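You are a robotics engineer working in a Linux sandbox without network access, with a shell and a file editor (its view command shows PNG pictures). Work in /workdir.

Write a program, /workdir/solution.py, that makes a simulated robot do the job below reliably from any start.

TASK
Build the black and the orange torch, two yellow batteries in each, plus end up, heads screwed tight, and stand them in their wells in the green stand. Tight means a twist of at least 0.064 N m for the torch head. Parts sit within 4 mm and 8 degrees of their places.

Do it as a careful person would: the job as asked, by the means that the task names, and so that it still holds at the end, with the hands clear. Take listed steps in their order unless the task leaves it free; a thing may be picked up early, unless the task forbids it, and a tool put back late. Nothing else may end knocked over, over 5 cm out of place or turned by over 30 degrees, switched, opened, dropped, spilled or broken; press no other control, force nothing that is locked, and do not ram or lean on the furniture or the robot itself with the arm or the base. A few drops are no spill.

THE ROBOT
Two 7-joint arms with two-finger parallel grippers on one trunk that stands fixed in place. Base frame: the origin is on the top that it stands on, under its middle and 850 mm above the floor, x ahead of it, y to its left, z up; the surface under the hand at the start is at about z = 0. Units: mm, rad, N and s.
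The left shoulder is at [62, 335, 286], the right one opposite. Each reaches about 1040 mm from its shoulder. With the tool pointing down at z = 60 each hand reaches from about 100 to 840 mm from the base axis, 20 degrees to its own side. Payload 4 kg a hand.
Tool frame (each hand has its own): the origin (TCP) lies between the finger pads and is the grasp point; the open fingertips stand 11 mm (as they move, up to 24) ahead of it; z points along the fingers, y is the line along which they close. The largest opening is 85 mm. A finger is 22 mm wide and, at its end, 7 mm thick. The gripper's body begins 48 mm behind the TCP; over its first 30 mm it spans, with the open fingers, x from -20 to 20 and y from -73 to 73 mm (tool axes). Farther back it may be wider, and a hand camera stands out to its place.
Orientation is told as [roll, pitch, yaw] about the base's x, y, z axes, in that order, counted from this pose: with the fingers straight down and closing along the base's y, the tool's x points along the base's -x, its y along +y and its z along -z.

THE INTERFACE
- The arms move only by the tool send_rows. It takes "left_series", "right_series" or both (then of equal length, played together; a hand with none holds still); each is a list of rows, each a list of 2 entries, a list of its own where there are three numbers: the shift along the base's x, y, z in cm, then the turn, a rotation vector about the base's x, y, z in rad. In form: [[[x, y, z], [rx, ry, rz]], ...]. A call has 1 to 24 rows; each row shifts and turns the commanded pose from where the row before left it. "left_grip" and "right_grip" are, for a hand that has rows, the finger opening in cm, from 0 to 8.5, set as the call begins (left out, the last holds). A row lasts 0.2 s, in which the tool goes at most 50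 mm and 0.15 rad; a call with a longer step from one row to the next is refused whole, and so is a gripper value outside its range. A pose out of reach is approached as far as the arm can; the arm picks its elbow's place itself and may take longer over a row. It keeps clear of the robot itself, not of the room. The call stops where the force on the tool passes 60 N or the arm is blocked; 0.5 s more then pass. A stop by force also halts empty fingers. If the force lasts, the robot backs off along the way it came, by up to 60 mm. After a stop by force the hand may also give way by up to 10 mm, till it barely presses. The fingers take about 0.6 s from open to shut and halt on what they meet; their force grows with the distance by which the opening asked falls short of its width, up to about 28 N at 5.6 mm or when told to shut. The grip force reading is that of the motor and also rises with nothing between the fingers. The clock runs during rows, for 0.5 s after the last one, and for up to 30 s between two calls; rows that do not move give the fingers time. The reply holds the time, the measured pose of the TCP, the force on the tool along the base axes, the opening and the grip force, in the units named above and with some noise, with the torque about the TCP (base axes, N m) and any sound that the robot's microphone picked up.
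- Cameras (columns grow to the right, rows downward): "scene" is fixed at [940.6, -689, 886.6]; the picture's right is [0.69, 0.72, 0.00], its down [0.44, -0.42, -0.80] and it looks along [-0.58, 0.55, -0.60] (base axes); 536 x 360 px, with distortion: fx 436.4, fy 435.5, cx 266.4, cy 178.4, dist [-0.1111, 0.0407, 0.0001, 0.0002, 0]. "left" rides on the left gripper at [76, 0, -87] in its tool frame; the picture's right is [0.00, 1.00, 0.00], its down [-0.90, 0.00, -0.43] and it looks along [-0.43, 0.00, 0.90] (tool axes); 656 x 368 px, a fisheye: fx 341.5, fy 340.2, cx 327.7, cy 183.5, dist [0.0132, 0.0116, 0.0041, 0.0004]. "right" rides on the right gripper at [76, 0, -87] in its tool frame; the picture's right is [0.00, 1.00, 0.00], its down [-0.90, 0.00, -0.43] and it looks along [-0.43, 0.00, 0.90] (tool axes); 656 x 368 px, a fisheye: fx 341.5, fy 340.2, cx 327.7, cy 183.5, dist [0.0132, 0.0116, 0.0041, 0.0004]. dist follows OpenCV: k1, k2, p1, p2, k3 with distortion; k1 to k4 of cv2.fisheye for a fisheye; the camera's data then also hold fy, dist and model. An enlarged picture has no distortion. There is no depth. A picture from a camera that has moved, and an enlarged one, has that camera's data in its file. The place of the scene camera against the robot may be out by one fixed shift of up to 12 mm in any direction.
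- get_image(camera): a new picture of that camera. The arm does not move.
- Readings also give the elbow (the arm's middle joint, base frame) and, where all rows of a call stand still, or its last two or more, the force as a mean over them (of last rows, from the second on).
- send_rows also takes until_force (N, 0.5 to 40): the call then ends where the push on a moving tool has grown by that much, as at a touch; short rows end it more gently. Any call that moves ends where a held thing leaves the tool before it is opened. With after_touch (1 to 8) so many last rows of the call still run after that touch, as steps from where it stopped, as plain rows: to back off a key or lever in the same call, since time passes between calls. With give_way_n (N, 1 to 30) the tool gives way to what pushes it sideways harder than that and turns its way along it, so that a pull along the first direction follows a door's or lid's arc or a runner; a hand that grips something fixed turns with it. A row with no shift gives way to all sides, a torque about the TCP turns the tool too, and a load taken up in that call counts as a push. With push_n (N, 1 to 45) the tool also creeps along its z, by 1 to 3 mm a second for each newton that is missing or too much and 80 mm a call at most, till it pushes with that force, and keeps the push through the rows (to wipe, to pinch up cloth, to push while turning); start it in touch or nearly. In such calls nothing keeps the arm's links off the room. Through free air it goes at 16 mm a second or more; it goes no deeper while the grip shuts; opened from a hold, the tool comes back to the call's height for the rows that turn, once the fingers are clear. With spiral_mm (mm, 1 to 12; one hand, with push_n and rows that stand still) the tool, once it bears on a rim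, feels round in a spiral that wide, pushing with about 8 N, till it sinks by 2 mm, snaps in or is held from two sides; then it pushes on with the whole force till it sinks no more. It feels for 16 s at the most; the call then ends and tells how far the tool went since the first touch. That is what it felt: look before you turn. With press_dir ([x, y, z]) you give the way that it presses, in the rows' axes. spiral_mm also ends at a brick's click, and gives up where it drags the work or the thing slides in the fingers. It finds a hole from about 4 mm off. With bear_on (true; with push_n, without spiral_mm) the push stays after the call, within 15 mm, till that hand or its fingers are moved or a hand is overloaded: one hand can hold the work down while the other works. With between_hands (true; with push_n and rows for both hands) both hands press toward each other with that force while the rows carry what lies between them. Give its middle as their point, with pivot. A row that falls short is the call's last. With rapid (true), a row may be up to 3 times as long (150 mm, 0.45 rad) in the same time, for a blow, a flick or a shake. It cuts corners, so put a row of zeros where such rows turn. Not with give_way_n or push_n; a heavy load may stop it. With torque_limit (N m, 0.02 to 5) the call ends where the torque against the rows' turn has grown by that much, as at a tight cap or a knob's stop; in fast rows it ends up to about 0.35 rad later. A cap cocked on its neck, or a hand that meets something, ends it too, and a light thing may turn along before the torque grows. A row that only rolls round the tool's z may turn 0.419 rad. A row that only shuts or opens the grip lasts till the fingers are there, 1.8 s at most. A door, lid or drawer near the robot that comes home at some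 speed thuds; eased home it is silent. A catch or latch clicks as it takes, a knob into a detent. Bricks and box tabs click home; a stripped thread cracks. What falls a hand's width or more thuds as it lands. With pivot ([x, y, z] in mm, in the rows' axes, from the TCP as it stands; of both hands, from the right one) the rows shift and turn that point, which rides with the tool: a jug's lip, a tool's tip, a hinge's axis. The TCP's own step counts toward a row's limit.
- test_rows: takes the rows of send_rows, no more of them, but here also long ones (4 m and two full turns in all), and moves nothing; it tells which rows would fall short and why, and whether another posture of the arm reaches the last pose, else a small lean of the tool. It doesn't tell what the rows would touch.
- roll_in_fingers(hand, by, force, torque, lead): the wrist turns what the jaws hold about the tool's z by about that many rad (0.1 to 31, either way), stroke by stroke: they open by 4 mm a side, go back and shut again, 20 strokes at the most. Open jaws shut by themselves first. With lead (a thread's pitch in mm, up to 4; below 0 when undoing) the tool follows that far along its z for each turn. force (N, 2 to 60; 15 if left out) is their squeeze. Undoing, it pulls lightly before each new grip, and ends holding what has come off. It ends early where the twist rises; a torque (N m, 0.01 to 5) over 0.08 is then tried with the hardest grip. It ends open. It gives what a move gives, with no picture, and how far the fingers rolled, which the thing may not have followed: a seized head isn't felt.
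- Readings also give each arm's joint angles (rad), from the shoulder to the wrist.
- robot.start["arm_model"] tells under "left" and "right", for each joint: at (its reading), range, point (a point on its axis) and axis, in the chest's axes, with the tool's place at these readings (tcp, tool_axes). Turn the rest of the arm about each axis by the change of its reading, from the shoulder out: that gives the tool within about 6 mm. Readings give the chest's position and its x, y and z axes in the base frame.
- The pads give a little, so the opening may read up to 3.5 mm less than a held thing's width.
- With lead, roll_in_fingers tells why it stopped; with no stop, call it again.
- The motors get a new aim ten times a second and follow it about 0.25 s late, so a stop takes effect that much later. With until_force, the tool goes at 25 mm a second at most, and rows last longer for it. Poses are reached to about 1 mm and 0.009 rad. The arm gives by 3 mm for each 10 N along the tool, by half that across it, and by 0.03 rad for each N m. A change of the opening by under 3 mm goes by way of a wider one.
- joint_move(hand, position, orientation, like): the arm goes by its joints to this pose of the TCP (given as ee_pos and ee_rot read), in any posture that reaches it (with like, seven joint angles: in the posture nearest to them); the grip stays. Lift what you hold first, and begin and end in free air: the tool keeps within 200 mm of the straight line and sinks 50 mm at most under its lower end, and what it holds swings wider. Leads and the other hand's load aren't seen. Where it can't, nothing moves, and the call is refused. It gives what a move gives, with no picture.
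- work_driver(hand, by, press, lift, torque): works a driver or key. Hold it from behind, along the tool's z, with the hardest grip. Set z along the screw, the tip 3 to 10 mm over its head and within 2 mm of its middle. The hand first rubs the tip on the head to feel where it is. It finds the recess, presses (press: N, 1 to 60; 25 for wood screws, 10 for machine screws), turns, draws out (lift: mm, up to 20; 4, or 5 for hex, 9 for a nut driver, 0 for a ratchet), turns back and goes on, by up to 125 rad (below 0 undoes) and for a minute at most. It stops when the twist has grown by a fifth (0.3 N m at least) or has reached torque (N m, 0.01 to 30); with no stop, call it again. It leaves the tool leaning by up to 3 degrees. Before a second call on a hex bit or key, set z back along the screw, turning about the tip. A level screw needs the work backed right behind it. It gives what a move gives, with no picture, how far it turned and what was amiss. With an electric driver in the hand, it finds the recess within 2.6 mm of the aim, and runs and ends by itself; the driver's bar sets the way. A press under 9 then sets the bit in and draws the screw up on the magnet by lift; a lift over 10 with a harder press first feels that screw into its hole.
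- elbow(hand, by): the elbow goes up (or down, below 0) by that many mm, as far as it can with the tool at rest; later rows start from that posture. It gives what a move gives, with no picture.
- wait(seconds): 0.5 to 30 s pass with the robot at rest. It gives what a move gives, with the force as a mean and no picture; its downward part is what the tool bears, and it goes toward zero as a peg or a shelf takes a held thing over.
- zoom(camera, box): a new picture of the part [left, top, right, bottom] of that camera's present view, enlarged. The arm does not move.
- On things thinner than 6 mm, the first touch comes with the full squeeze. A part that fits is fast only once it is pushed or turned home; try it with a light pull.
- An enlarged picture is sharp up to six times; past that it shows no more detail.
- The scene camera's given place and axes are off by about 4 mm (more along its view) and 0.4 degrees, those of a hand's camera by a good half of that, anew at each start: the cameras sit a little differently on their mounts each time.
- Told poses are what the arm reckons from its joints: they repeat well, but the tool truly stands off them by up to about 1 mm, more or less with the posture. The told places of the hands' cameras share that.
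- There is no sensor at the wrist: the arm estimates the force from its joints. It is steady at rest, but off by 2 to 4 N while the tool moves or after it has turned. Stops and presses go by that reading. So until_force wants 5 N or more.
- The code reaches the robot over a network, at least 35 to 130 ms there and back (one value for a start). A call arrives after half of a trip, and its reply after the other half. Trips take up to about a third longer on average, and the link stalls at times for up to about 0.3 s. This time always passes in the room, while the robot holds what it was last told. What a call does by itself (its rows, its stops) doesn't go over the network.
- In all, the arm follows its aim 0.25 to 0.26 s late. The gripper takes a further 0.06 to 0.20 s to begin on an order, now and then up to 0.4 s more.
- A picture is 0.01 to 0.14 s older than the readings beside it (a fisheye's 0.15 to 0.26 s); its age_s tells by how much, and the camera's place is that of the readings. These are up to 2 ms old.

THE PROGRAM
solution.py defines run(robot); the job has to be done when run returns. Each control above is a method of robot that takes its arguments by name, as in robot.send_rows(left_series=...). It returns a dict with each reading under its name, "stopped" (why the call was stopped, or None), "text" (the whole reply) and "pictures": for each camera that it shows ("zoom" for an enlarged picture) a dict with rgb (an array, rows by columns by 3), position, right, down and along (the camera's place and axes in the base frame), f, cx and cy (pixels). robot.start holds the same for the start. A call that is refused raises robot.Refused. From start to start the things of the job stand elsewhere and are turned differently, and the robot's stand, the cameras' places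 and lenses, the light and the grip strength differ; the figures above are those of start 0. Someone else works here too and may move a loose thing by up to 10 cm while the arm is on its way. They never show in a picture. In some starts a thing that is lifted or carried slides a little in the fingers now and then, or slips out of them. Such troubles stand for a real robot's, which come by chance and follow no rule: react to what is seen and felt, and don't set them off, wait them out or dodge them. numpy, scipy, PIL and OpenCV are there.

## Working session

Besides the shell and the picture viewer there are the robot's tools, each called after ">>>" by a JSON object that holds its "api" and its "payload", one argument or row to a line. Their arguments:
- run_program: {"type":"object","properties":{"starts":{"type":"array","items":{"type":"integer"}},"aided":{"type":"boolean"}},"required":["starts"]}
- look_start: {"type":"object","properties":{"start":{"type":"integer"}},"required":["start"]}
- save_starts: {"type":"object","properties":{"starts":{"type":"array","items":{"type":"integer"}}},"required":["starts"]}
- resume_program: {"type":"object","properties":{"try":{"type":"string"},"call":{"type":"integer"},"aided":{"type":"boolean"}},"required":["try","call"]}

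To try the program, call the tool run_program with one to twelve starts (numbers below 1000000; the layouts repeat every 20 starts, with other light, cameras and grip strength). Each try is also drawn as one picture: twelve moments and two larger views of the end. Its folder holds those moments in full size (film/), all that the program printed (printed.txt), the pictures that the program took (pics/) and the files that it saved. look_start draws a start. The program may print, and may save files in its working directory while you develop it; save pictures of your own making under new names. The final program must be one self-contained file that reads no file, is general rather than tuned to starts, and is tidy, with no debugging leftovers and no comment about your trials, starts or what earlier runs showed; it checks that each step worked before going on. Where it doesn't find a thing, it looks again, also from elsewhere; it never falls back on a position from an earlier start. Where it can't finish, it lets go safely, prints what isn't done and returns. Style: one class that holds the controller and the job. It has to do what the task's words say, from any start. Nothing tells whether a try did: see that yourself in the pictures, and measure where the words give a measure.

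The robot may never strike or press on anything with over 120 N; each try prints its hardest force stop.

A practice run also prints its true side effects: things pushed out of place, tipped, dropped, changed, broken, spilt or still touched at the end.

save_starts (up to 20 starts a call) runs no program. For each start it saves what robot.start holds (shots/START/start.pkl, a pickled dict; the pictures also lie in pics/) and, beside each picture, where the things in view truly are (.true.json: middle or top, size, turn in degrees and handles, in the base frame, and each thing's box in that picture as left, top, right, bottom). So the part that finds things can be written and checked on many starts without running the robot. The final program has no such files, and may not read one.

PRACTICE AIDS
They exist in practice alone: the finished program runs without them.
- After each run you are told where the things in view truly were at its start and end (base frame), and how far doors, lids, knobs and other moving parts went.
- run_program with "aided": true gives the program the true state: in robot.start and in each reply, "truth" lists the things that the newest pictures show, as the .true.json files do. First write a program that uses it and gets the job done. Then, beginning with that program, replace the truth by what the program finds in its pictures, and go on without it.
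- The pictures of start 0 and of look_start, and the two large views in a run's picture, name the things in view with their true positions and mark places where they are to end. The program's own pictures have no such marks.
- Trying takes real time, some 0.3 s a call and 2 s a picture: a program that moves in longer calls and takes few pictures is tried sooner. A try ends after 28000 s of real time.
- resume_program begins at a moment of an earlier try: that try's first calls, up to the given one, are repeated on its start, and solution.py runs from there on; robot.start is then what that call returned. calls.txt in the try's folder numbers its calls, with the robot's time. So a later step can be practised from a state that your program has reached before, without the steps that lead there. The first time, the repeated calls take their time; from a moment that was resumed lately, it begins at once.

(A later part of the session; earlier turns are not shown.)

```bash
cd /workdir && sed -n 1,420p solution.py
```

```text
"""Builds the black and the orange torch and stands them in their wells.

Each torch is built in the bench's slotted tube, which keeps the barrel from turning while the head is screwed on.
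All parts are round, and are measured by laying their outlines on the edges in the hand cameras' pictures.
Lengths are in mm, angles in rad, and places in the base frame unless told otherwise.
"""
from dataclasses import dataclass, field, replace

import cv2
import numpy as np
from scipy.optimize import least_squares
from scipy.spatial.transform import Rotation, Slerp

UP = np.array([0.0, 0.0, 1.0])
TOOL_DOWN = np.diag([-1.0, 1.0, -1.0])
HANDS = ('left', 'right')
OTHER = {'left': 'right', 'right': 'left'}
SIDE = {'left': 1.0, 'right': -1.0}
STILL = [[0.0, 0.0, 0.0], [0.0, 0.0, 0.0]]
ROLL_LIMIT = 2.6
TWIST = 0.2                                     # N m, with which the heads are tightened

# Radius and length of the parts, and how far the fingers reach down them.
SIZES = {'battery': (13.0, 50.0), 'barrel': (16.5, 122.0), 'head': (21.3, 30.0), 'torch': (21.3, 142.0)}
FINGER_REACH = 23.0
SWITCH_LEVEL = 67.0                             # from a barrel's foot up to its switch
PUSH_TRAVEL = 80.0                              # the farthest that the robot pushes on in one call

# Colour planes in which edges are sought.
LIGHT, YELLOW, ORANGE = range(3)

# Outlines, from the middle of the top face. A row is (kind, radius, level, plane, sign). 'side' is the pair of
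# flanks, down to a further level; 'end' the silhouette of an end; 'band' a line round the wall; 'ring' a circle on
# an end face, or as deep in a recess as told, with the radius of its mouth; 'near' a ring's half toward the camera;
# and 'hint' such a half of the tube round the part, which helps to find it but not to measure it. The sign tells
# whether the plane rises or falls outward (for a band: toward the foot); 0 is either.
OUTLINES = {
    'yellow battery': [('ring', 12.55, -1.0, LIGHT, -1), ('side', 12.9, -10.0, YELLOW, -1, -46.0),
                       ('band', 12.7, -8.4, YELLOW, 1), ('band', 12.7, -48.4, YELLOW, -1),
                       ('ring', 12.5, -49.5, LIGHT, 0)],
    'black well': [('ring', 19.4, 0.0, LIGHT, -1), ('ring', 27.0, 0.0, LIGHT, 1)],
    'orange well': [('ring', 19.3, 0.0, ORANGE, 1), ('ring', 27.0, 0.0, ORANGE, -1)],
    'tube': [('ring', 17.35, 0.0, LIGHT, 1), ('end', 20.7, 0.0, LIGHT, -1)],
}
for name, paint, fall, border in (('black', LIGHT, 1, 0), ('orange', ORANGE, -1, -1)):
    OUTLINES[name + ' rim'] = [('ring', 14.05, 0.0, LIGHT, 1), ('end', 16.35, -1.1, paint, fall),
                               ('hint', 17.35, -14.0, LIGHT, 1)]
    OUTLINES[name + ' barrel'] = OUTLINES[name + ' rim'][:2] + [
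        ('side', 16.4, -4.0, paint, fall, -118.0), ('end', 16.3, -122.0, paint, fall)]
    OUTLINES[name + ' lens'] = [('near', 18.7, -0.1, paint, -fall), ('ring', 18.75, -1.2, paint, -fall, 1.0, 18.7),
                                ('end', 21.2, 0.0, paint, border), ('side', 21.6, -8.0, paint, border, -24.0)]
    OUTLINES[name + ' head'] = OUTLINES[name + ' lens'] + [
        ('end', 20.7, -30.0, paint, border), ('ring', 17.0, -30.0, LIGHT, 0),
        ('ring', 12.45, -19.6, LIGHT, 1, 10.4, 16.3), ('ring', 3.0, -25.9, LIGHT, -1, 4.0, 16.3)]
    OUTLINES[name + ' torch'] = OUTLINES[name + ' lens'] + [
        ('side', 16.4, -45.0, paint, border, -138.0), ('end', 16.3, -142.0, paint, border)]

# The bench's fixed furniture, from the middle of the green stand, with y from the orange well to the black one.
WELL_SPACING, WELL_TOP, WELL_DEPTH = 84.0, 40.0, 34.0
TUBE_MOUTH, TUBE_AXIS, TUBE_DEPTH = (-54.2, 490.8, 208.4), (0.07, -0.12, 0.99), 108.0
PROUD = 14.0                                    # by so much a barrel stands out of the tube
NEST = (-72.5, 403.0, 36.0)
# Boxes (x, y, half x, half y, turn, rounding, bottom, top) to keep clear of.
FURNITURE = np.array([
    (0, 0, 31, 77, 0, 0, 0, 40),            # green stand
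    (-72, 450, 55, 110, 0, 0, 0, 36),       # fixture plate
    (-115, 471, 16, 38, 0.75, 0, 0, 75),    # its sensor
    (-64, 508, 12, 14, 0, 22, 0, 150),      # tube, with its leads
    (-56, 494, 2, 4, 0, 22, 0, 208),
    (-17, 226, 83, 44, -0.84, 0, 0, 27),    # second fixture
    (-89, 244, 24, 12, -0.87, 0, 0, 41),
    (-24, 252, 7, 7, -0.84, 0, 0, 88),
    (31, 195, 7, 7, -0.84, 0, 0, 88),
    (176, 202, 48, 85, 0, 0, 0, 21),        # bulb fixture
    (178, 196, 36, 52, 0, 0, 0, 58),
    (137, 170, 26, 38, 0, 0, 0, 310),
    (87, 128, 23, 23, 0, 0, 0, 452),        # lamp post
    (87, 128, 31, 30, 0, 0, 0, 250),
    (105, -114, 37, 133, 0, 0, 0, 40),      # rack and its torches
    (105, -147, 0, 65, 0, 24, 0, 151),
    (-150, -44, 81, 58, 0, 0, 0, 15),       # tray and its batteries
    (-150, -47, 67, 44, 0, 0, 0, 55),
    (-35, -194, 22, 86, 0, 0, 0, 40),       # spare bulbs
    (-180, -194, 52, 66, 0, 0, 0, 55),      # battery tester
    (-150, -440, 65, 55, 0, 0, 0, 70),      # meters and supply
    (110, -380, 75, 80, 0, 0, 0, 80),
    (20, 1010, 100, 120, 0, 0, 0, 150),
    (-300, 815, 22, 45, 0, 0, 0, 70),       # post holder
    (177, 879, 2, 52, 0.14, 22, 0, 21),     # parts dish
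    (-160, 560, 35, 290, 0, 0, 0, 1),       # cables
    (55, 385, 25, 20, 0, 0, 0, 1),
], float)

# The robot's own mast and arm mounts, as such boxes in the base frame.
MAST = np.array([(0, 0, 0, 0, 0, 51, 0, 42), (0, 0, 28, 28, 0, 11, 42, 62), (0, 0, 0, 0, 0, 30, 62, 86),
                 (-16, 0, 90, 26, 0, 0, 86, 115), (-5, 0, 25, 20, 0, 0, 86, 250), (-45, 0, 30, 20, 0, 0, 86, 480),
                 (-95, 0, 40, 20, 0, 0, 86, 900)], float)
MOUNTS = np.array([(60, 330, 0, 0, 0, 50, 0, 330), (60, -330, 0, 0, 0, 50, 0, 330)], float)

# Spheres that cover an arm's links: the shares of wrist, elbow and shoulder in the centre, and the radius.
ARM = np.array([(0.85, 0.15, 0, 62), (0.68, 0.32, 0, 62), (0.51, 0.49, 0, 64), (0.34, 0.66, 0, 68), (0.17, 0.83, 0, 72),
                (0, 1, 0, 76), (0, 0.82, 0.18, 74), (0, 0.64, 0.36, 72), (0, 0.46, 0.54, 72)])


# Geometry

def norm(v):
    return np.linalg.norm(v, axis=-1)


def unit(v):
    v = np.asarray(v, float)
    return v / (norm(v)[..., None] + 1e-12)


def dot(a, b):
    return np.sum(a * b, axis=-1)


def aside(v, axis):
    """The part of v that is square to axis."""
    return v - axis * dot(v, axis)[..., None]


def across(v, axis):
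    return unit(aside(v, axis))


def turn(vector):
    return Rotation.from_rotvec(vector).as_matrix()


def frame(z, x):
    """The axes (as columns) with this z, and x as near to the given one as may be."""
    z = unit(z)
    x = across(np.asarray(x, float), z)
    return np.stack(np.broadcast_arrays(x, np.cross(z, x), z), axis=-1)


def square_to(axis):
    """Two unit vectors that are square to axis and to each other; the second is level."""
    return frame(axis, UP if abs(axis[2]) < 0.95 else [1.0, 0.0, 0.0]).T[:2]


def around(axis, count):
    """So many unit vectors, evenly spread round an axis."""
    angles = np.arange(count) * 2 * np.pi / count
    return np.column_stack([np.cos(angles), np.sin(angles)]) @ square_to(axis)


def angle(a, b):
    return np.arccos(np.clip(dot(unit(a), unit(b)), -1, 1))


def angle_about(axis, a, b):
    """The angle by which a must turn about axis to point toward b."""
    a, b = aside(a, axis), aside(b, axis)
    return np.arctan2(dot(np.cross(a, b), axis), dot(a, b))


def swing(a, b):
    """The least rotation that takes direction a to direction b."""
    return turn(unit(np.cross(a, b)) * angle(a, b))


def grid(*spans, step):
    """All shifts on a grid that reaches as far as each of these vectors, both ways."""
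    shifts = np.zeros((1, 3))
    for span in spans:
        count = int(norm(span) / step)
        shifts = (shifts[:, None] + np.outer(np.arange(-count, count + 1) * step, unit(span))).reshape(-1, 3)
    return shifts


def fingertip(opening):
    """How far ahead of the TCP the fingertips stand at this opening."""
    return np.interp(opening, [0, 26, 45, 65, 85], [24.5, 24.0, 22.0, 18.0, 11.0])


def hand_spheres(opening):
    """Spheres (x, y, z, radius), in the tool frame, that cover the hand."""
    half, tip = opening / 2, fingertip(opening)
    finger = [(x, half + 4, tip - 4, 4.5) for x in (-7, 7)]
    finger += [(x, half + 6.5, tip - z, 7) for x in (-5, 5) for z in (13, 24, 35)]
    finger += [(x, half + 17, tip - 52, 12) for x in (-6, 6)]
    finger += [(0, half / 2 + 33, -52, 18), (0, half / 5 + 47, -72, 18), (0, 18, -75, 27)]
    body = [(0, 0, -112, 40), (-38, 0, -90, 21), (-38, 0, -112, 21), (81, 0, -96, 24), (55, 0, -112, 16),
            (60, 24, -155, 30), (60, -24, -155, 30)] + [(0, 0, z, 46) for z in (-155, -195, -235, -275)]
    return np.array(finger + [(x, -y, z, r) for x, y, z, r in finger] + body + [(0, 0, -310, 58)], float)


def placed(spheres, position, axes):
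    """Spheres of the tool frame, at tool poses (..., 3) and (..., 3, 3)."""
    centres = position[..., None, :] + spheres[:, :3] @ np.swapaxes(axes, -1, -2)
    return np.concatenate([centres, np.broadcast_to(spheres[:, 3:], centres.shape[:-1] + (1,))], axis=-1)


def beyond(*offsets):
    """The distance to a box from a point that lies so far beyond it along each of its axes; below 0 inside."""
    return np.sqrt(np.sum(np.maximum(offsets, 0) ** 2, axis=0)) + np.minimum(np.max(offsets, axis=0), 0)


def beside_boxes(points, boxes):
    """How far each point is from each box, seen from above: (..., boxes)."""
    dx, dy = points[..., 0, None] - boxes[:, 0], points[..., 1, None] - boxes[:, 1]
    cos, sin = np.cos(boxes[:, 4]), np.sin(boxes[:, 4])
    return beyond(np.abs(cos * dx + sin * dy) - boxes[:, 2], np.abs(cos * dy - sin * dx) - boxes[:, 3]) - boxes[:, 5]


def box_distances(points, boxes):
    """How far each point is from the nearest of the boxes."""
    levels = points[..., 2, None]
    return beyond(beside_boxes(points, boxes), np.maximum(levels - boxes[:, 7], boxes[:, 6] - levels)).min(axis=-1)


def box_gaps(spheres, boxes):
    """For each set of spheres (..., n, 4) the least gap to the boxes."""
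    return (box_distances(spheres, boxes) - spheres[..., 3]).min(axis=-1)


def sphere_gaps(spheres, others):
    """For each set of spheres (..., n, 4) the least gap to the other spheres (m, 4)."""
    a, b = spheres[..., :3], others[:, :3]
    gaps = np.sqrt(np.maximum(dot(a, a)[..., None] - 2 * a @ b.T + dot(b, b), 0)) - others[:, 3]
    return (gaps.min(axis=-1) - spheres[..., 3]).min(axis=-1)


# Vision. A view is a picture with its camera's lens, place ('eye') and axes.

def project(view, points):
    """The pixels (..., 2) at which a view shows points."""
    x, y, z = np.moveaxis((points - view['eye']) @ view['axes'], -1, 0)
    k = view.get('dist')
    if view.get('model') == 'fisheye':
        r = np.hypot(x, y) + 1e-9
        t = np.minimum(np.arctan2(r, z), 1.5)
        scale = t * (1 + k[0] * t ** 2 + k[1] * t ** 4 + k[2] * t ** 6 + k[3] * t ** 8) / r
    else:
        scale = 1 / np.maximum(z, 1.0)
        if k is not None:
            r2 = np.minimum((x * x + y * y) * scale ** 2, 2.0)
            scale = scale * (1 + k[0] * r2 + k[1] * r2 ** 2)
    return np.stack([view['cx'] + view['f'] * x * scale, view['cy'] + view.get('fy', view['f']) * y * scale], -1)


def pixels_per_mm(view, point):
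    return view['f'] / norm(point - view['eye'])


def inside(view, pixels):
    rows, columns = view['rgb'].shape[:2]
    return np.all((pixels >= 2) & (pixels <= [columns - 3, rows - 3]), axis=-1)


def sample(image, pixels):
    """The image's values at pixels (n, m, 2)."""
    pixels = pixels.astype(np.float32)
    return cv2.remap(image, pixels[..., 0], pixels[..., 1], cv2.INTER_LINEAR, borderMode=cv2.BORDER_REPLICATE)


def sample_planes(planes, plane, pixels):
    """The values at pixels (n, m, 2), each of the n rows in its own colour plane."""
    values = np.empty(pixels.shape[:2], np.float32)
    for index in np.unique(plane):
        values[plane == index] = sample(planes[index], pixels[plane == index])
    return values


def colour_planes(rgb):
    """Brightness, yellowness and orangeness of a picture."""
    red, green, blue = cv2.split(cv2.GaussianBlur(rgb.astype(np.float32), (0, 0), 1.0))
    return [0.5 * np.log((red + green + blue) / 3 + 12),
            (np.minimum(red, green) - blue) / (np.minimum(red, green) + blue + 30),
            (red - green) / (red + green + 30)]


def colour_map(view, height):
    """Where each colour shows on a level over the bench, on a 2 mm grid: the places, and a mask for each colour."""
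    x, y = np.meshgrid(np.arange(-150.0, 800, 2), np.arange(-750.0, 800, 2), indexing='ij')
    places = np.dstack([x, y, np.full_like(x, height)])
    pixels = project(view, places)
    shown = inside(view, pixels)
    if not shown.any():
        return places, dict.fromkeys(('yellow', 'orange', 'green', 'black'), shown)
    rgb = sample(view['rgb'], pixels).astype(np.float32)
    bench = rgb[shown]
    white = np.median(bench[bench.min(axis=1) >= np.percentile(bench.min(axis=1), 70)], axis=0) + 1
    hue, saturation, value = cv2.split(cv2.cvtColor(rgb / white, cv2.COLOR_RGB2HSV))
    vivid = shown & (saturation > 0.4) & (value > 0.15)
    return places, {'yellow': vivid & (hue > 33) & (hue < 58), 'orange': vivid & (hue > 8) & (hue <= 33),
                    'green': shown & (saturation > 0.22) & (value > 0.15) & (hue > 100) & (hue < 175),
                    'black': shown & (value < 0.45) & (saturation < 0.4)}


def unslotted(view, point):
    """The view, with planes for a rough match in which the bench's dark slots round a point are filled in."""
    size = 2 * int(3 * pixels_per_mm(view, point)) + 1
    disc = cv2.getStructuringElement(cv2.MORPH_ELLIPSE, (size, size))
    return dict(view, rough=[cv2.morphologyEx(view['planes'][LIGHT], cv2.MORPH_CLOSE, disc), *view['planes'][1:]])


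def behind(eye, points, spheres):
    """Which points are hidden from eye by any of the spheres."""
    sight, centres = (points - eye)[..., None, :], spheres[:, :3] - eye
    nearest = sight * np.clip(dot(sight, centres) / dot(sight, sight), 0, 1)[..., None]
    return np.any(norm(nearest - centres) < spheres[:, 3], axis=-1)


def hidden(view, points):
    """Which points the fingers of the camera's own hand, or the view's 'cover' of spheres, hide."""
    if 'tcp' not in view:
        return np.zeros(len(points), bool)
    half, tip = view['opening'] / 2, fingertip(view['opening'])
    eye, ends = (view['eye'] - view['tcp']) @ view['tool'], (points - view['tcp']) @ view['tool']
    lengths = np.minimum(np.linspace(50, 160, 40)[:, None], norm(ends - eye))
    x, y, z = np.moveaxis(eye + unit(ends - eye) * lengths[..., None], -1, 0)
    pad = (np.abs(x) < 12.5) & (np.abs(y) > half - 0.7) & (np.abs(y) < half + 15) & (z < tip + 1.5)
    link = (np.abs(x) < 21) & (np.abs(y) > half - 8 * (z < tip - 52)) & (np.abs(y) < 75) & (z < tip - 38)
    return np.any(pad | link, axis=0) | behind(view['eye'], points, view.get('cover', np.zeros((0, 4))))


def contour(outline, top, axis, eye):
    """The points of an outline that face eye: places, tangents, outward directions, planes and signs."""
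    toward = across(eye - top + 1e-6, axis)
    sideways = np.cross(axis, toward)
    distance, height = dot(eye - top, toward), dot(eye - top, axis)
    pieces = [(np.zeros((0, 3)),) * 3 + (np.zeros(0, int),) * 2]
    for kind, radius, level, plane, sign, *more in outline:
        flank = np.arccos(radius / max(distance, radius))
        facing = 1 if level > -15 else -1
        face_shows = facing * (height - level) > 0.25 * distance
        if kind == 'ring' and face_shows:
            first, last = 0.05, 2 * np.pi - 0.05
        elif kind in ('near', 'hint') and face_shows:
            first, last = -1.3, 1.3
        elif kind == 'end' and facing * (height - level) > 0:
            first, last = flank + 0.2, 2 * np.pi - flank - 0.2
        elif kind in ('end', 'band', 'side') and flank > 0.6:
            first, last = 0.15 - flank, flank - 0.15
        else:
            continue
        if kind == 'side':
            count = int(min((level - more[0]) * distance / np.hypot(distance, height), 40))
            angles, levels = np.repeat([-flank, flank], count), np.tile(np.linspace(level, more[0], count), 2)
        else:
            angles = np.linspace(first, last, int((last - first) * max(radius, 6) / 1.3))
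            levels = np.full(len(angles), level)
        radial = np.outer(np.cos(angles), toward) + np.outer(np.sin(angles), sideways)
        if kind == 'ring' and more:
            depth, mouth = more
            sight = radius * radial + (distance * toward - radius * radial) * depth / abs(height - level)
            radial, levels = radial[norm(sight) < mouth], levels[norm(sight) < mouth]
        tangent = 0 * radial + axis if kind == 'side' else np.cross(axis, radial)
        out = {'band': 0 * radial - axis, 'end': radial + facing * axis}.get(kind, radial)
        pieces.append((top + np.outer(levels, axis) + radius * radial, tangent, out,
                       np.full(len(out), plane), np.full(len(out), sign)))
    return [np.concatenate(column) for column in zip(*pieces)]


def contour_in(view, outline, top, axis):
    """The contour's points that a view shows, with their pixels, pixel normals, planes and signs."""
    points, tangent, out, plane, sign = contour(outline, top, axis, view['eye'])
    pixels = project(view, points)
    normal = unit(project(view, points + 0.1 * tangent) - pixels)[:, ::-1] * [1, -1]
    normal *= np.sign(dot(normal, project(view, points + 0.1 * out) - pixels))[:, None]
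    shown = inside(view, pixels) & ~hidden(view, points)
    return points[shown], pixels[shown], normal[shown], plane[shown], sign[shown]


def match(view, outline, guesses, blur):
    """Tries guesses (top, axis, shifts) of an outline's place. Returns the best one's score, top and axis.

    Each point counts for it where it lies on an edge that is blur (mm) wide, and against it where not.
    """
    width = max(1.0, blur * pixels_per_mm(view, guesses[0][0]))
    rough = view.get('rough', view['planes'])
    planes = {row[3]: cv2.GaussianBlur(rough[row[3]], (0, 0), 0.7 * width) for row in outline}
    best = -np.inf, guesses[0][0], guesses[0][1]
    for top, axis, shifts in guesses:
        points, _, normal, plane, sign = contour_in(view, outline, top, axis)
        if len(points) < 20:
            continue
        pixels, step = project(view, points[:, None] + shifts), width * normal[:, None]
        slope = sample_planes(planes, plane, pixels + step) - sample_planes(planes, plane, pixels - step)
        slope = np.where(sign[:, None] == 0, np.abs(slope), slope * sign[:, None])
        scores = np.sum(np.tanh(slope / 0.15) - 0.3, axis=0)
        if scores.max() > best[0]:
            best = scores.max(), top + shifts[np.argmax(scores)], axis
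    return best


def edge_points(view, outline, top, axis, reach):
    """The strongest edge within reach (mm) of each contour point: points, normals, edge pixels, strengths."""
    points, pixels, normal, plane, sign = contour_in(view, [row for row in outline if row[0] != 'hint'], top, axis)
    width = max(3.0, reach * pixels_per_mm(view, top))
    steps = np.arange(-width - 1.5, width + 1.51, 0.5)
    values = sample_planes(view['planes'], plane, pixels[:, None] + steps[None, :, None] * normal[:, None])
    slope = values[:, 6:] - values[:, :-6]
    slope = np.where(sign[:, None] == 0, np.abs(slope), slope * sign[:, None])
    best = np.argmax(slope * (1 - 0.4 * (steps[3:-3] / width) ** 2), axis=1)
    return points, normal, pixels + steps[3:-3][best][:, None] * normal, slope[np.arange(len(points)), best]


def remounted(view, error):
    """The view with its camera shifted (mm) and turned (rad) in the tool frame."""
    tool = view['tool']
    return dict(view, eye=view['eye'] + tool @ error[:3], axes=turn(tool @ error[3:]) @ view['axes'])


MOUNT_SPREAD = np.array([3.0, 2.5, 4.5, 0.004, 0.004, 0.004])


@dataclass
class Fit:
    """Where an outline was found, the share of it that lies on edges, and so many points in all."""
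    top: np.ndarray
    axis: np.ndarray
    share: float
    count: int
    mount: np.ndarray
```

>>> {"api": "run_program", "payload": {
  "starts": [164,165,166,167,168,169,170,171,172,173,174,175]
}}

```text
start 164: the program ran to its end; ended at 513 s after 318 calls; force stops 0; side effects: none; picture: runs/039_start164/film.png
truly, at the start (base frame, mm): torch barrel middle [388.0, 220.0, 162.0], turned -81.0 degrees; long life battery middle [276.0, 70.0, 25.0], turned -44.0 degrees; long life battery middle [247.0, -125.0, 25.0], turned 55.0 degrees; torch barrel middle [165.0, -126.0, 61.0], turned 114.0 degrees; long life battery middle [284.0, -70.0, 25.0], turned 7.0 degrees; long life battery middle [430.0, -152.0, 25.0], turned -62.0 degrees; torch head middle [373.0, 127.0, 51.0], turned -90.0 degrees; torch head middle [260.0, -195.0, 15.0], turned -99.0 degrees; black torch switch middle [370.0, 215.0, 181.0], slid to -0.0 (shut 0.0, open 7.0); optical fibre middle [422.0, 224.0, 97.0]; optical fibre middle [359.0, 259.0, 106.0]; sprung fixture plate middle [374.0, 195.0, 57.0], slid to -0.0 (shut 0.0, open 4.0); optical fibre middle [399.0, -2.0, 60.0]; limit switch roller lever middle [343.0, 65.0, 26.0], turned to -0.0 degrees (shut 0.0, open 9.0); banana plug middle [498.0, 109.0, 6.0], turned -62.0 degrees; orange torch switch middle [183.0, -119.0, 79.0], slid to 0.0 (shut 0.0, open 7.0)
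truly, at the end (base frame, mm): torch barrel middle [445.0, -233.0, 67.0], turned -118.0 degrees; long life battery middle [446.0, -234.0, 47.0], turned -78.0 degrees; long life battery middle [444.0, -317.0, 97.0], turned 62.0 degrees; torch barrel middle [444.0, -317.0, 67.0], turned -120.0 degrees; long life battery middle [446.0, -234.0, 97.0], turned 4.0 degrees; long life battery middle [445.0, -318.0, 47.0], turned -48.0 degrees; torch head middle [446.0, -233.0, 133.0], turned 129.0 degrees; torch head middle [445.0, -317.0, 133.0], turned -32.0 degrees; tester contact slider middle [280.0, -527.0, 40.0], slid to 30.0 (shut 0.0, open 30.0); battery test button middle [242.0, -520.0, 26.0], slid to -0.0 (shut 0.0, open 3.0); acrylic post middle [145.0, 564.0, 39.0], turned -90.0 degrees; acrylic post middle [145.0, 516.0, 39.0], turned -90.0 degrees; battery tester middle [267.0, -485.0, 24.0], turned -90.0 degrees; blackened torch bulb middle [415.0, -500.0, 19.0], turned -90.0 degrees; post holder middle [145.0, 540.0, 10.0], turned -90.0 degrees; torch head middle [550.0, -488.0, 135.0], turned -87.0 degrees
truly, parts that move: black torch switch slides from 0 (shut) to 7 (open) mm: -0 at the start, -0 to -0 on the way, -0 at the end; sprung fixture plate slides from 0 (shut) to 4 (open) mm: -0 at the start, -0 to 0.2 on the way, -0 at the end; limit switch roller lever turns from 0 (shut) to 9 (open) degrees: -0 at the start, -0 to -0 on the way, -0 at the end; orange torch switch slides from 0 (shut) to 7 (open) mm: 0 at the start, 0 to 0.1 on the way, -0 at the end; blue torch switch slides from 0 (shut) to 7 (open) mm: 0 at the start, 0 to 0 on the way, 0 at the end; red torch switch slides from 0 (shut) to 7 (open) mm: 0 at the start, 0 to 0 on the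 way, 0 at the end; tester contact slider slides from 0 (shut) to 30 (open) mm: 30 at the start, 30 to 30 on the way, 30 at the end; battery test button slides from 0 (shut) to 3 (open) mm: -0 at the start, -0 to -0 on the way, -0 at the end
the yellow battery is not where it was
Both torches are built and stand in their wells.

start 165: the program ran to its end; ended at 726 s after 414 calls; force stops 0; side effects: none; picture: runs/039_start165/film.png
truly, at the start (base frame, mm): torch barrel middle [338.0, 270.0, 162.0], turned -81.0 degrees; long life battery middle [172.0, -122.0, 25.0], turned -176.0 degrees; long life battery middle [244.0, -77.0, 25.0], turned 82.0 degrees; torch barrel middle [83.0, -67.0, 61.0], turned 130.0 degrees; long life battery middle [227.0, 124.0, 25.0], turned -79.0 degrees; long life battery middle [52.0, -186.0, 25.0], turned -12.0 degrees; torch head middle [323.0, 177.0, 51.0], turned -90.0 degrees; torch head middle [192.0, -17.0, 15.0], turned -39.0 degrees; black torch switch middle [320.0, 265.0, 181.0], slid to -0.0 (shut 0.0, open 7.0); optical fibre middle [372.0, 274.0, 97.0]; optical fibre middle [309.0, 309.0, 106.0]; sprung fixture plate middle [324.0, 245.0, 57.0], slid to -0.0 (shut 0.0, open 4.0); limit switch roller lever middle [293.0, 115.0, 26.0], turned to -0.0 degrees (shut 0.0, open 9.0); torch head middle [500.0, -308.0, 135.0], turned -82.0 degrees; banana plug middle [448.0, 159.0, 6.0], turned -62.0 degrees; blue torch switch middle [481.0, -310.0, 87.0], slid to 0.0 (shut 0.0, open 7.0)
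truly, at the end (base frame, mm): torch barrel middle [394.0, -183.0, 67.0], turned -150.0 degrees; long life battery middle [394.0, -269.0, 47.0], turned -168.0 degrees; torch barrel middle [394.0, -268.0, 67.0], turned -130.0 degrees; long life battery middle [394.0, -269.0, 97.0], turned -8.0 degrees; torch head middle [394.0, -184.0, 133.0], turned 172.0 degrees; torch head middle [394.0, -268.0, 133.0], turned -27.0 degrees; tester contact slider middle [230.0, -477.0, 40.0], slid to 30.0 (shut 0.0, open 30.0); torch head middle [500.0, -438.0, 135.0], turned -87.0 degrees; battery test button middle [192.0, -470.0, 26.0], slid to -0.0 (shut 0.0, open 3.0); blackened torch bulb middle [365.0, -450.0, 19.0], turned -90.0 degrees; green torch switch middle [481.0, -439.0, 87.0], slid to 0.0 (shut 0.0, open 7.0); acrylic post middle [95.0, 614.0, 39.0], turned -90.0 degrees; battery tester middle [217.0, -435.0, 24.0], turned -90.0 degrees; optical fibre middle [309.0, 309.0, 106.0]; torch bulb middle [365.0, -410.0, 19.0], turned -90.0 degrees; bulb rack middle [365.0, -430.0, 8.0], turned -90.0 degrees
truly, parts that move: black torch switch slides from 0 (shut) to 7 (open) mm: -0 at the start, -0 to -0 on the way, -0 at the end; sprung fixture plate slides from 0 (shut) to 4 (open) mm: -0 at the start, -0 to 0.4 on the way, -0 at the end; limit switch roller lever turns from 0 (shut) to 9 (open) degrees: -0 at the start, -0 to 0.4 on the way, -0 at the end; blue torch switch slides from 0 (shut) to 7 (open) mm: 0 at the start, 0 to 0 on the way, 0 at the end; orange torch switch slides from 0 (shut) to 7 (open) mm: 0 at the start, 0 to 0 on the way, -0 at the end; inspection lamp switch turns from -18 (shut) to 18 (open) degrees: -18 at the start, -18 to -18 on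 the way, -18 at the end; red torch switch slides from 0 (shut) to 7 (open) mm: 0 at the start, 0 to 0 on the way, 0 at the end; tester contact slider slides from 0 (shut) to 30 (open) mm: 30 at the start, 30 to 30 on the way, 30 at the end
the left hand missed the yellow battery
the yellow battery is not where it was
the yellow battery slipped from the left hand
the orange torch slipped from the left hand
the orange torch slipped from the left hand
the orange torch slipped from the left hand
Both torches are built and stand in their wells.

start 166: the program ran to its end; ended at 574 s after 317 calls; force stops 0; side effects: none; picture: runs/039_start166/film.png
truly, at the start (base frame, mm): torch barrel middle [338.0, 270.0, 162.0], turned -81.0 degrees; long life battery middle [57.0, -163.0, 25.0], turned 114.0 degrees; long life battery middle [302.0, -149.0, 25.0], turned 4.0 degrees; torch barrel middle [110.0, 34.0, 61.0], turned 146.0 degrees; long life battery middle [266.0, -29.0, 25.0], turned -51.0 degrees; long life battery middle [311.0, -96.0, 25.0], turned -18.0 degrees; torch head middle [323.0, 177.0, 51.0], turned -90.0 degrees; torch head middle [238.0, -112.0, 15.0], turned -76.0 degrees; inspection lamp switch middle [475.0, -98.0, 441.0], turned to -18.0 degrees (shut -18.0, open 18.0); black torch switch middle [320.0, 265.0, 181.0], slid to -0.0 (shut 0.0, open 7.0); torch head middle [500.0, -308.0, 135.0], turned -82.0 degrees; torch head middle [500.0, -373.0, 135.0], turned -102.0 degrees; optical fibre middle [372.0, 274.0, 97.0]; optical fibre middle [309.0, 309.0, 106.0]; red torch switch middle [481.0, -369.0, 87.0], slid to 0.0 (shut 0.0, open 7.0); torch middle [499.0, -308.0, 69.0], turned -82.0 degrees
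truly, at the end (base frame, mm): torch barrel middle [394.0, -182.0, 67.0], turned -120.0 degrees; long life battery middle [395.0, -269.0, 97.0], turned 116.0 degrees; long life battery middle [395.0, -269.0, 47.0], turned 6.0 degrees; torch barrel middle [394.0, -268.0, 67.0], turned -136.0 degrees; long life battery middle [395.0, -184.0, 47.0], turned -35.0 degrees; long life battery middle [395.0, -184.0, 97.0], turned -28.0 degrees; torch head middle [395.0, -183.0, 133.0], turned -82.0 degrees; torch head middle [395.0, -268.0, 133.0], turned -88.0 degrees; tester contact slider middle [230.0, -477.0, 40.0], slid to 30.0 (shut 0.0, open 30.0); battery test button middle [192.0, -470.0, 26.0], slid to -0.0 (shut 0.0, open 3.0); torch head middle [500.0, -438.0, 135.0], turned -87.0 degrees; blackened torch bulb middle [365.0, -450.0, 19.0], turned -90.0 degrees; acrylic post middle [95.0, 566.0, 39.0], turned -90.0 degrees; acrylic post middle [95.0, 614.0, 39.0], turned -90.0 degrees; green torch switch middle [481.0, -439.0, 87.0], slid to 0.0 (shut 0.0, open 7.0); battery tester middle [217.0, -435.0, 24.0], turned -90.0 degrees
truly, parts that move: inspection lamp switch turns from -18 (shut) to 18 (open) degrees: -18 at the start, -18 to -18 on the way, -18 at the end; black torch switch slides from 0 (shut) to 7 (open) mm: -0 at the start, -0 to 0.1 on the way, -0 at the end; red torch switch slides from 0 (shut) to 7 (open) mm: 0 at the start, 0 to 0 on the way, 0 at the end; sprung fixture plate slides from 0 (shut) to 4 (open) mm: -0 at the start, -0 to 0.1 on the way, -0 at the end; limit switch roller lever turns from 0 (shut) to 9 (open) degrees: -0 at the start, -0 to -0 on the way, -0 at the end; orange torch switch slides from 0 (shut) to 7 (open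) mm: 0 at the start, 0 to 0 on the way, -0 at the end; blue torch switch slides from 0 (shut) to 7 (open) mm: 0 at the start, 0 to 0 on the way, 0 at the end; tester contact slider slides from 0 (shut) to 30 (open) mm: 30 at the start, 30 to 30 on the way, 30 at the end
Both torches are built and stand in their wells.

start 167: the program ran to its end; ended at 517 s after 323 calls; force stops 0; side effects: none; picture: runs/039_start167/film.png
truly, at the start (base frame, mm): torch barrel middle [388.0, 171.0, 162.0], turned -81.0 degrees; long life battery middle [311.0, -90.0, 25.0], turned 112.0 degrees; long life battery middle [320.0, -242.0, 25.0], turned -50.0 degrees; torch barrel middle [132.0, -226.0, 61.0], turned 130.0 degrees; long life battery middle [145.0, -113.0, 25.0], turned -26.0 degrees; long life battery middle [262.0, 66.0, 25.0], turned 155.0 degrees; torch head middle [373.0, 77.0, 51.0], turned -90.0 degrees; torch head middle [263.0, -176.0, 15.0], turned -89.0 degrees; inspection lamp switch middle [525.0, -198.0, 441.0], turned to -18.0 degrees (shut -18.0, open 18.0); black torch switch middle [370.0, 165.0, 181.0], slid to -0.0 (shut 0.0, open 7.0); torch head middle [550.0, -408.0, 135.0], turned -82.0 degrees; optical fibre middle [422.0, 174.0, 97.0]; optical fibre middle [358.0, 209.0, 106.0]; alkaline battery middle [347.0, -346.0, 29.0], turned -40.0 degrees; rechargeable battery middle [295.0, -344.0, 29.0], turned -90.0 degrees; torch head middle [550.0, -472.0, 135.0], turned -102.0 degrees
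truly, at the end (base frame, mm): torch barrel middle [444.0, -283.0, 67.0], turned -136.0 degrees; long life battery middle [444.0, -284.0, 97.0], turned 85.0 degrees; long life battery middle [445.0, -368.0, 97.0], turned -76.0 degrees; torch barrel middle [445.0, -367.0, 67.0], turned -151.0 degrees; long life battery middle [445.0, -368.0, 47.0], turned -74.0 degrees; torch head middle [444.0, -283.0, 133.0], turned 157.0 degrees; torch head middle [445.0, -368.0, 133.0], turned -102.0 degrees; tester contact slider middle [280.0, -577.0, 40.0], slid to 30.0 (shut 0.0, open 30.0); battery test button middle [242.0, -570.0, 26.0], slid to -0.0 (shut 0.0, open 3.0); battery tester middle [268.0, -535.0, 24.0], turned -90.0 degrees; acrylic post middle [145.0, 514.0, 39.0], turned -90.0 degrees; blackened torch bulb middle [415.0, -550.0, 19.0], turned -90.0 degrees; acrylic post middle [145.0, 466.0, 39.0], turned -90.0 degrees; torch head middle [550.0, -538.0, 135.0], turned -87.0 degrees; torch bulb middle [415.0, -510.0, 19.0], turned -90.0 degrees; bulb rack middle [415.0, -530.0, 8.0], turned -90.0 degrees
truly, parts that move: inspection lamp switch turns from -18 (shut) to 18 (open) degrees: -18 at the start, -18 to -18 on the way, -18 at the end; black torch switch slides from 0 (shut) to 7 (open) mm: -0 at the start, -0 to -0 on the way, 0 at the end; orange torch switch slides from 0 (shut) to 7 (open) mm: 0 at the start, 0 to 0 on the way, -0 at the end; sprung fixture plate slides from 0 (shut) to 4 (open) mm: -0 at the start, -0 to 0.5 on the way, -0 at the end; blue torch switch slides from 0 (shut) to 7 (open) mm: 0 at the start, 0 to 0 on the way, 0 at the end; red torch switch slides from 0 (shut) to 7 (open) mm: 0 at the start, 0 to 0 on the way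, 0 at the end; tester contact slider slides from 0 (shut) to 30 (open) mm: 30 at the start, 30 to 30 on the way, 30 at the end; battery test button slides from 0 (shut) to 3 (open) mm: -0 at the start, -0 to -0 on the way, -0 at the end
the left hand missed the yellow battery
the yellow battery is not where it was
Both torches are built and stand in their wells.

start 168: the program ran to its end; ended at 534 s after 322 calls; force stops 0; side effects: none; picture: runs/039_start168/film.png
truly, at the start (base frame, mm): torch barrel middle [338.0, 270.0, 162.0], turned -81.0 degrees; long life battery middle [474.0, 6.0, 25.0], turned -96.0 degrees; long life battery middle [207.0, 262.0, 25.0], turned 89.0 degrees; torch barrel middle [74.0, -69.0, 61.0], turned 121.0 degrees; long life battery middle [186.0, 198.0, 25.0], turned -39.0 degrees; long life battery middle [150.0, 45.0, 25.0], turned -2.0 degrees; torch head middle [323.0, 177.0, 51.0], turned -90.0 degrees; torch head middle [153.0, -151.0, 15.0], turned -87.0 degrees; inspection lamp switch middle [475.0, -98.0, 441.0], turned to -18.0 degrees (shut -18.0, open 18.0); optical fibre middle [350.0, 48.0, 60.0]; black torch switch middle [320.0, 265.0, 181.0], slid to -0.0 (shut 0.0, open 7.0); limit switch roller lever middle [293.0, 115.0, 26.0], turned to -0.0 degrees (shut 0.0, open 9.0); optical fibre middle [309.0, 309.0, 106.0]; torch bulb middle [565.0, -43.0, 40.0], turned 160.0 degrees; optical fibre middle [372.0, 274.0, 97.0]; banana plug middle [448.0, 159.0, 6.0], turned -62.0 degrees
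truly, at the end (base frame, mm): torch barrel middle [394.0, -183.0, 67.0], turned -120.0 degrees; long life battery middle [396.0, -267.0, 47.0], turned -45.0 degrees; long life battery middle [395.0, -184.0, 47.0], turned 29.0 degrees; torch barrel middle [395.0, -268.0, 67.0], turned -45.0 degrees; long life battery middle [395.0, -184.0, 97.0], turned -80.0 degrees; long life battery middle [396.0, -267.0, 97.0], turned 60.0 degrees; torch head middle [395.0, -183.0, 133.0], turned 126.0 degrees; torch head middle [395.0, -267.0, 133.0], turned 9.0 degrees; tester contact slider middle [230.0, -477.0, 40.0], slid to 30.0 (shut 0.0, open 30.0); battery test button middle [192.0, -470.0, 26.0], slid to -0.0 (shut 0.0, open 3.0); torch head middle [500.0, -438.0, 135.0], turned -87.0 degrees; blackened torch bulb middle [365.0, -450.0, 19.0], turned -90.0 degrees; acrylic post middle [95.0, 566.0, 39.0], turned -90.0 degrees; acrylic post middle [95.0, 614.0, 39.0], turned -90.0 degrees; green torch switch middle [481.0, -439.0, 87.0], slid to 0.0 (shut 0.0, open 7.0); battery tester middle [217.0, -435.0, 24.0], turned -90.0 degrees
truly, parts that move: inspection lamp switch turns from -18 (shut) to 18 (open) degrees: -18 at the start, -18 to -18 on the way, -18 at the end; black torch switch slides from 0 (shut) to 7 (open) mm: -0 at the start, -0 to -0 on the way, -0 at the end; limit switch roller lever turns from 0 (shut) to 9 (open) degrees: -0 at the start, -0 to 0.8 on the way, -0 at the end; orange torch switch slides from 0 (shut) to 7 (open) mm: 0 at the start, 0 to 0 on the way, -0 at the end; sprung fixture plate slides from 0 (shut) to 4 (open) mm: -0 at the start, -0 to 0.6 on the way, -0 at the end; blue torch switch slides from 0 (shut) to 7 (open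) mm: 0 at the start, 0 to 0 on the way, 0 at the end; red torch switch slides from 0 (shut) to 7 (open) mm: 0 at the start, 0 to 0 on the way, 0 at the end; tester contact slider slides from 0 (shut) to 30 (open) mm: 30 at the start, 30 to 30 on the way, 30 at the end
Both torches are built and stand in their wells.

start 169: the program ran to its end; ended at 1091 s after 685 calls; force stops 0; side effects: none; picture: runs/039_start169/film.png
truly, at the start (base frame, mm): torch barrel middle [338.0, 371.0, 162.0], turned -81.0 degrees; long life battery middle [67.0, 159.0, 25.0], turned -150.0 degrees; long life battery middle [267.0, -40.0, 25.0], turned -173.0 degrees; torch barrel middle [-40.0, 97.0, 61.0], turned 127.0 degrees; long life battery middle [265.0, 47.0, 25.0], turned 135.0 degrees; long life battery middle [213.0, 207.0, 25.0], turned 134.0 degrees; torch head middle [323.0, 277.0, 51.0], turned -90.0 degrees; torch head middle [146.0, -41.0, 15.0], turned -52.0 degrees; black torch switch middle [320.0, 365.0, 181.0], slid to -0.0 (shut 0.0, open 7.0); optical fibre middle [350.0, 148.0, 60.0]; torch head middle [500.0, -208.0, 135.0], turned -82.0 degrees; optical fibre middle [372.0, 374.0, 97.0]; optical fibre middle [308.0, 409.0, 106.0]; blue torch switch middle [481.0, -210.0, 87.0], slid to 0.0 (shut 0.0, open 7.0); alkaline battery middle [297.0, -146.0, 29.0], turned -40.0 degrees; torch bulb middle [565.0, 57.0, 40.0], turned 160.0 degrees
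truly, at the end (base frame, mm): torch barrel middle [396.0, -83.0, 67.0], turned -136.0 degrees; long life battery middle [247.0, 414.0, 13.0], turned 80.0 degrees; long life battery middle [267.0, -40.0, 25.0], turned -173.0 degrees; torch barrel middle [338.0, 370.0, 162.0], turned -81.0 degrees; torch head middle [396.0, -83.0, 133.0], turned -12.0 degrees; torch head middle [146.0, -41.0, 15.0], turned -52.0 degrees; optical fibre middle [308.0, 409.0, 106.0]; orange torch tail spring middle [335.0, 375.0, 116.0], slid to -0.0 (shut 0.0, open 4.0); optical fibre middle [372.0, 374.0, 97.0]; tester contact slider middle [230.0, -377.0, 40.0], slid to 30.0 (shut 0.0, open 30.0); acrylic post middle [95.0, 666.0, 39.0], turned -90.0 degrees; sprung fixture plate middle [324.0, 345.0, 57.0], slid to -0.0 (shut 0.0, open 4.0); acrylic post middle [95.0, 714.0, 39.0], turned -90.0 degrees; battery test button middle [192.0, -370.0, 26.0], slid to -0.0 (shut 0.0, open 3.0); torch head middle [500.0, -338.0, 135.0], turned -87.0 degrees; post holder middle [95.0, 690.0, 10.0], turned -90.0 degrees
truly, parts that move: black torch switch slides from 0 (shut) to 7 (open) mm: -0 at the start, -0 to -0 on the way, -0 at the end; blue torch switch slides from 0 (shut) to 7 (open) mm: 0 at the start, 0 to 0 on the way, 0 at the end; sprung fixture plate slides from 0 (shut) to 4 (open) mm: -0 at the start, -0 to 4 on the way, -0 at the end; limit switch roller lever turns from 0 (shut) to 9 (open) degrees: -0 at the start, -0 to 7.3 on the way, -0 at the end; tester contact slider slides from 0 (shut) to 30 (open) mm: 30 at the start, 30 to 30 on the way, 30 at the end; battery test button slides from 0 (shut) to 3 (open) mm: -0 at the start, -0 to -0 on the way, -0 at the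 end; orange torch switch slides from 0 (shut) to 7 (open) mm: 0 at the start, 0 to 0 on the way, -0 at the end; inspection lamp switch turns from -18 (shut) to 18 (open) degrees: -18 at the start, -18 to -18 on the way, -18 at the end
the left hand missed the yellow battery
the yellow battery is not where it was
the orange barrel slipped from the left hand
the yellow battery slipped from the left hand
the right arm was stopped: stopped in row 2 (right hand): the arm was blocked (hand on something outside); the commanded pose is now the measured one
no hand can grip the yellow battery
the left hand met something beside the yellow battery
the left hand met something beside the yellow battery
the right hand met something beside the yellow battery
the left hand met something beside the yellow battery
no clear way for the right arm
the left hand met something beside the yellow battery
the right hand met something beside the yellow battery
the left hand met something beside the yellow battery
the left hand met something beside the yellow battery
the left hand met something beside the yellow battery
the left hand met something beside the yellow battery
the left hand met something beside the yellow battery
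the left hand met something beside the yellow battery
no hand can grip the yellow battery
the left hand met something beside the yellow battery
the right hand met something beside the yellow battery
the left hand met something beside the yellow battery
no hand can grip the yellow battery
the left hand met something beside the yellow battery
the right hand met something beside the yellow battery
the left hand met something beside the yellow battery
the right hand met something beside the yellow battery
the left hand met something beside the yellow battery
the right hand met something beside the yellow battery
the left hand met something beside the yellow battery
Stopped: the yellow battery could not be put into the orange rim. Not done: load the orange barrel; screw on the orange head; stand the orange torch in its well.

start 170: the program ran to its end; ended at 581 s after 330 calls; force stops 0; side effects: none; picture: runs/039_start170/film.png
truly, at the start (base frame, mm): torch barrel middle [388.0, 320.0, 162.0], turned -81.0 degrees; long life battery middle [45.0, 73.0, 25.0], turned 19.0 degrees; long life battery middle [90.0, -32.0, 25.0], turned 17.0 degrees; torch barrel middle [202.0, 95.0, 61.0], turned 53.0 degrees; long life battery middle [103.0, -84.0, 25.0], turned -177.0 degrees; long life battery middle [363.0, -27.0, 25.0], turned -121.0 degrees; torch head middle [373.0, 227.0, 51.0], turned -90.0 degrees; torch head middle [276.0, -99.0, 15.0], turned -50.0 degrees; black torch switch middle [370.0, 315.0, 181.0], slid to -0.0 (shut 0.0, open 7.0); inspection lamp switch middle [525.0, -48.0, 441.0], turned to -18.0 degrees (shut -18.0, open 18.0); optical fibre middle [422.0, 324.0, 97.0]; optical fibre middle [359.0, 359.0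, 106.0]; sprung fixture plate middle [374.0, 295.0, 57.0], slid to -0.0 (shut 0.0, open 4.0); torch head middle [550.0, -258.0, 135.0], turned -82.0 degrees; alkaline battery middle [347.0, -196.0, 29.0], turned -40.0 degrees; banana plug middle [498.0, 209.0, 6.0], turned -62.0 degrees
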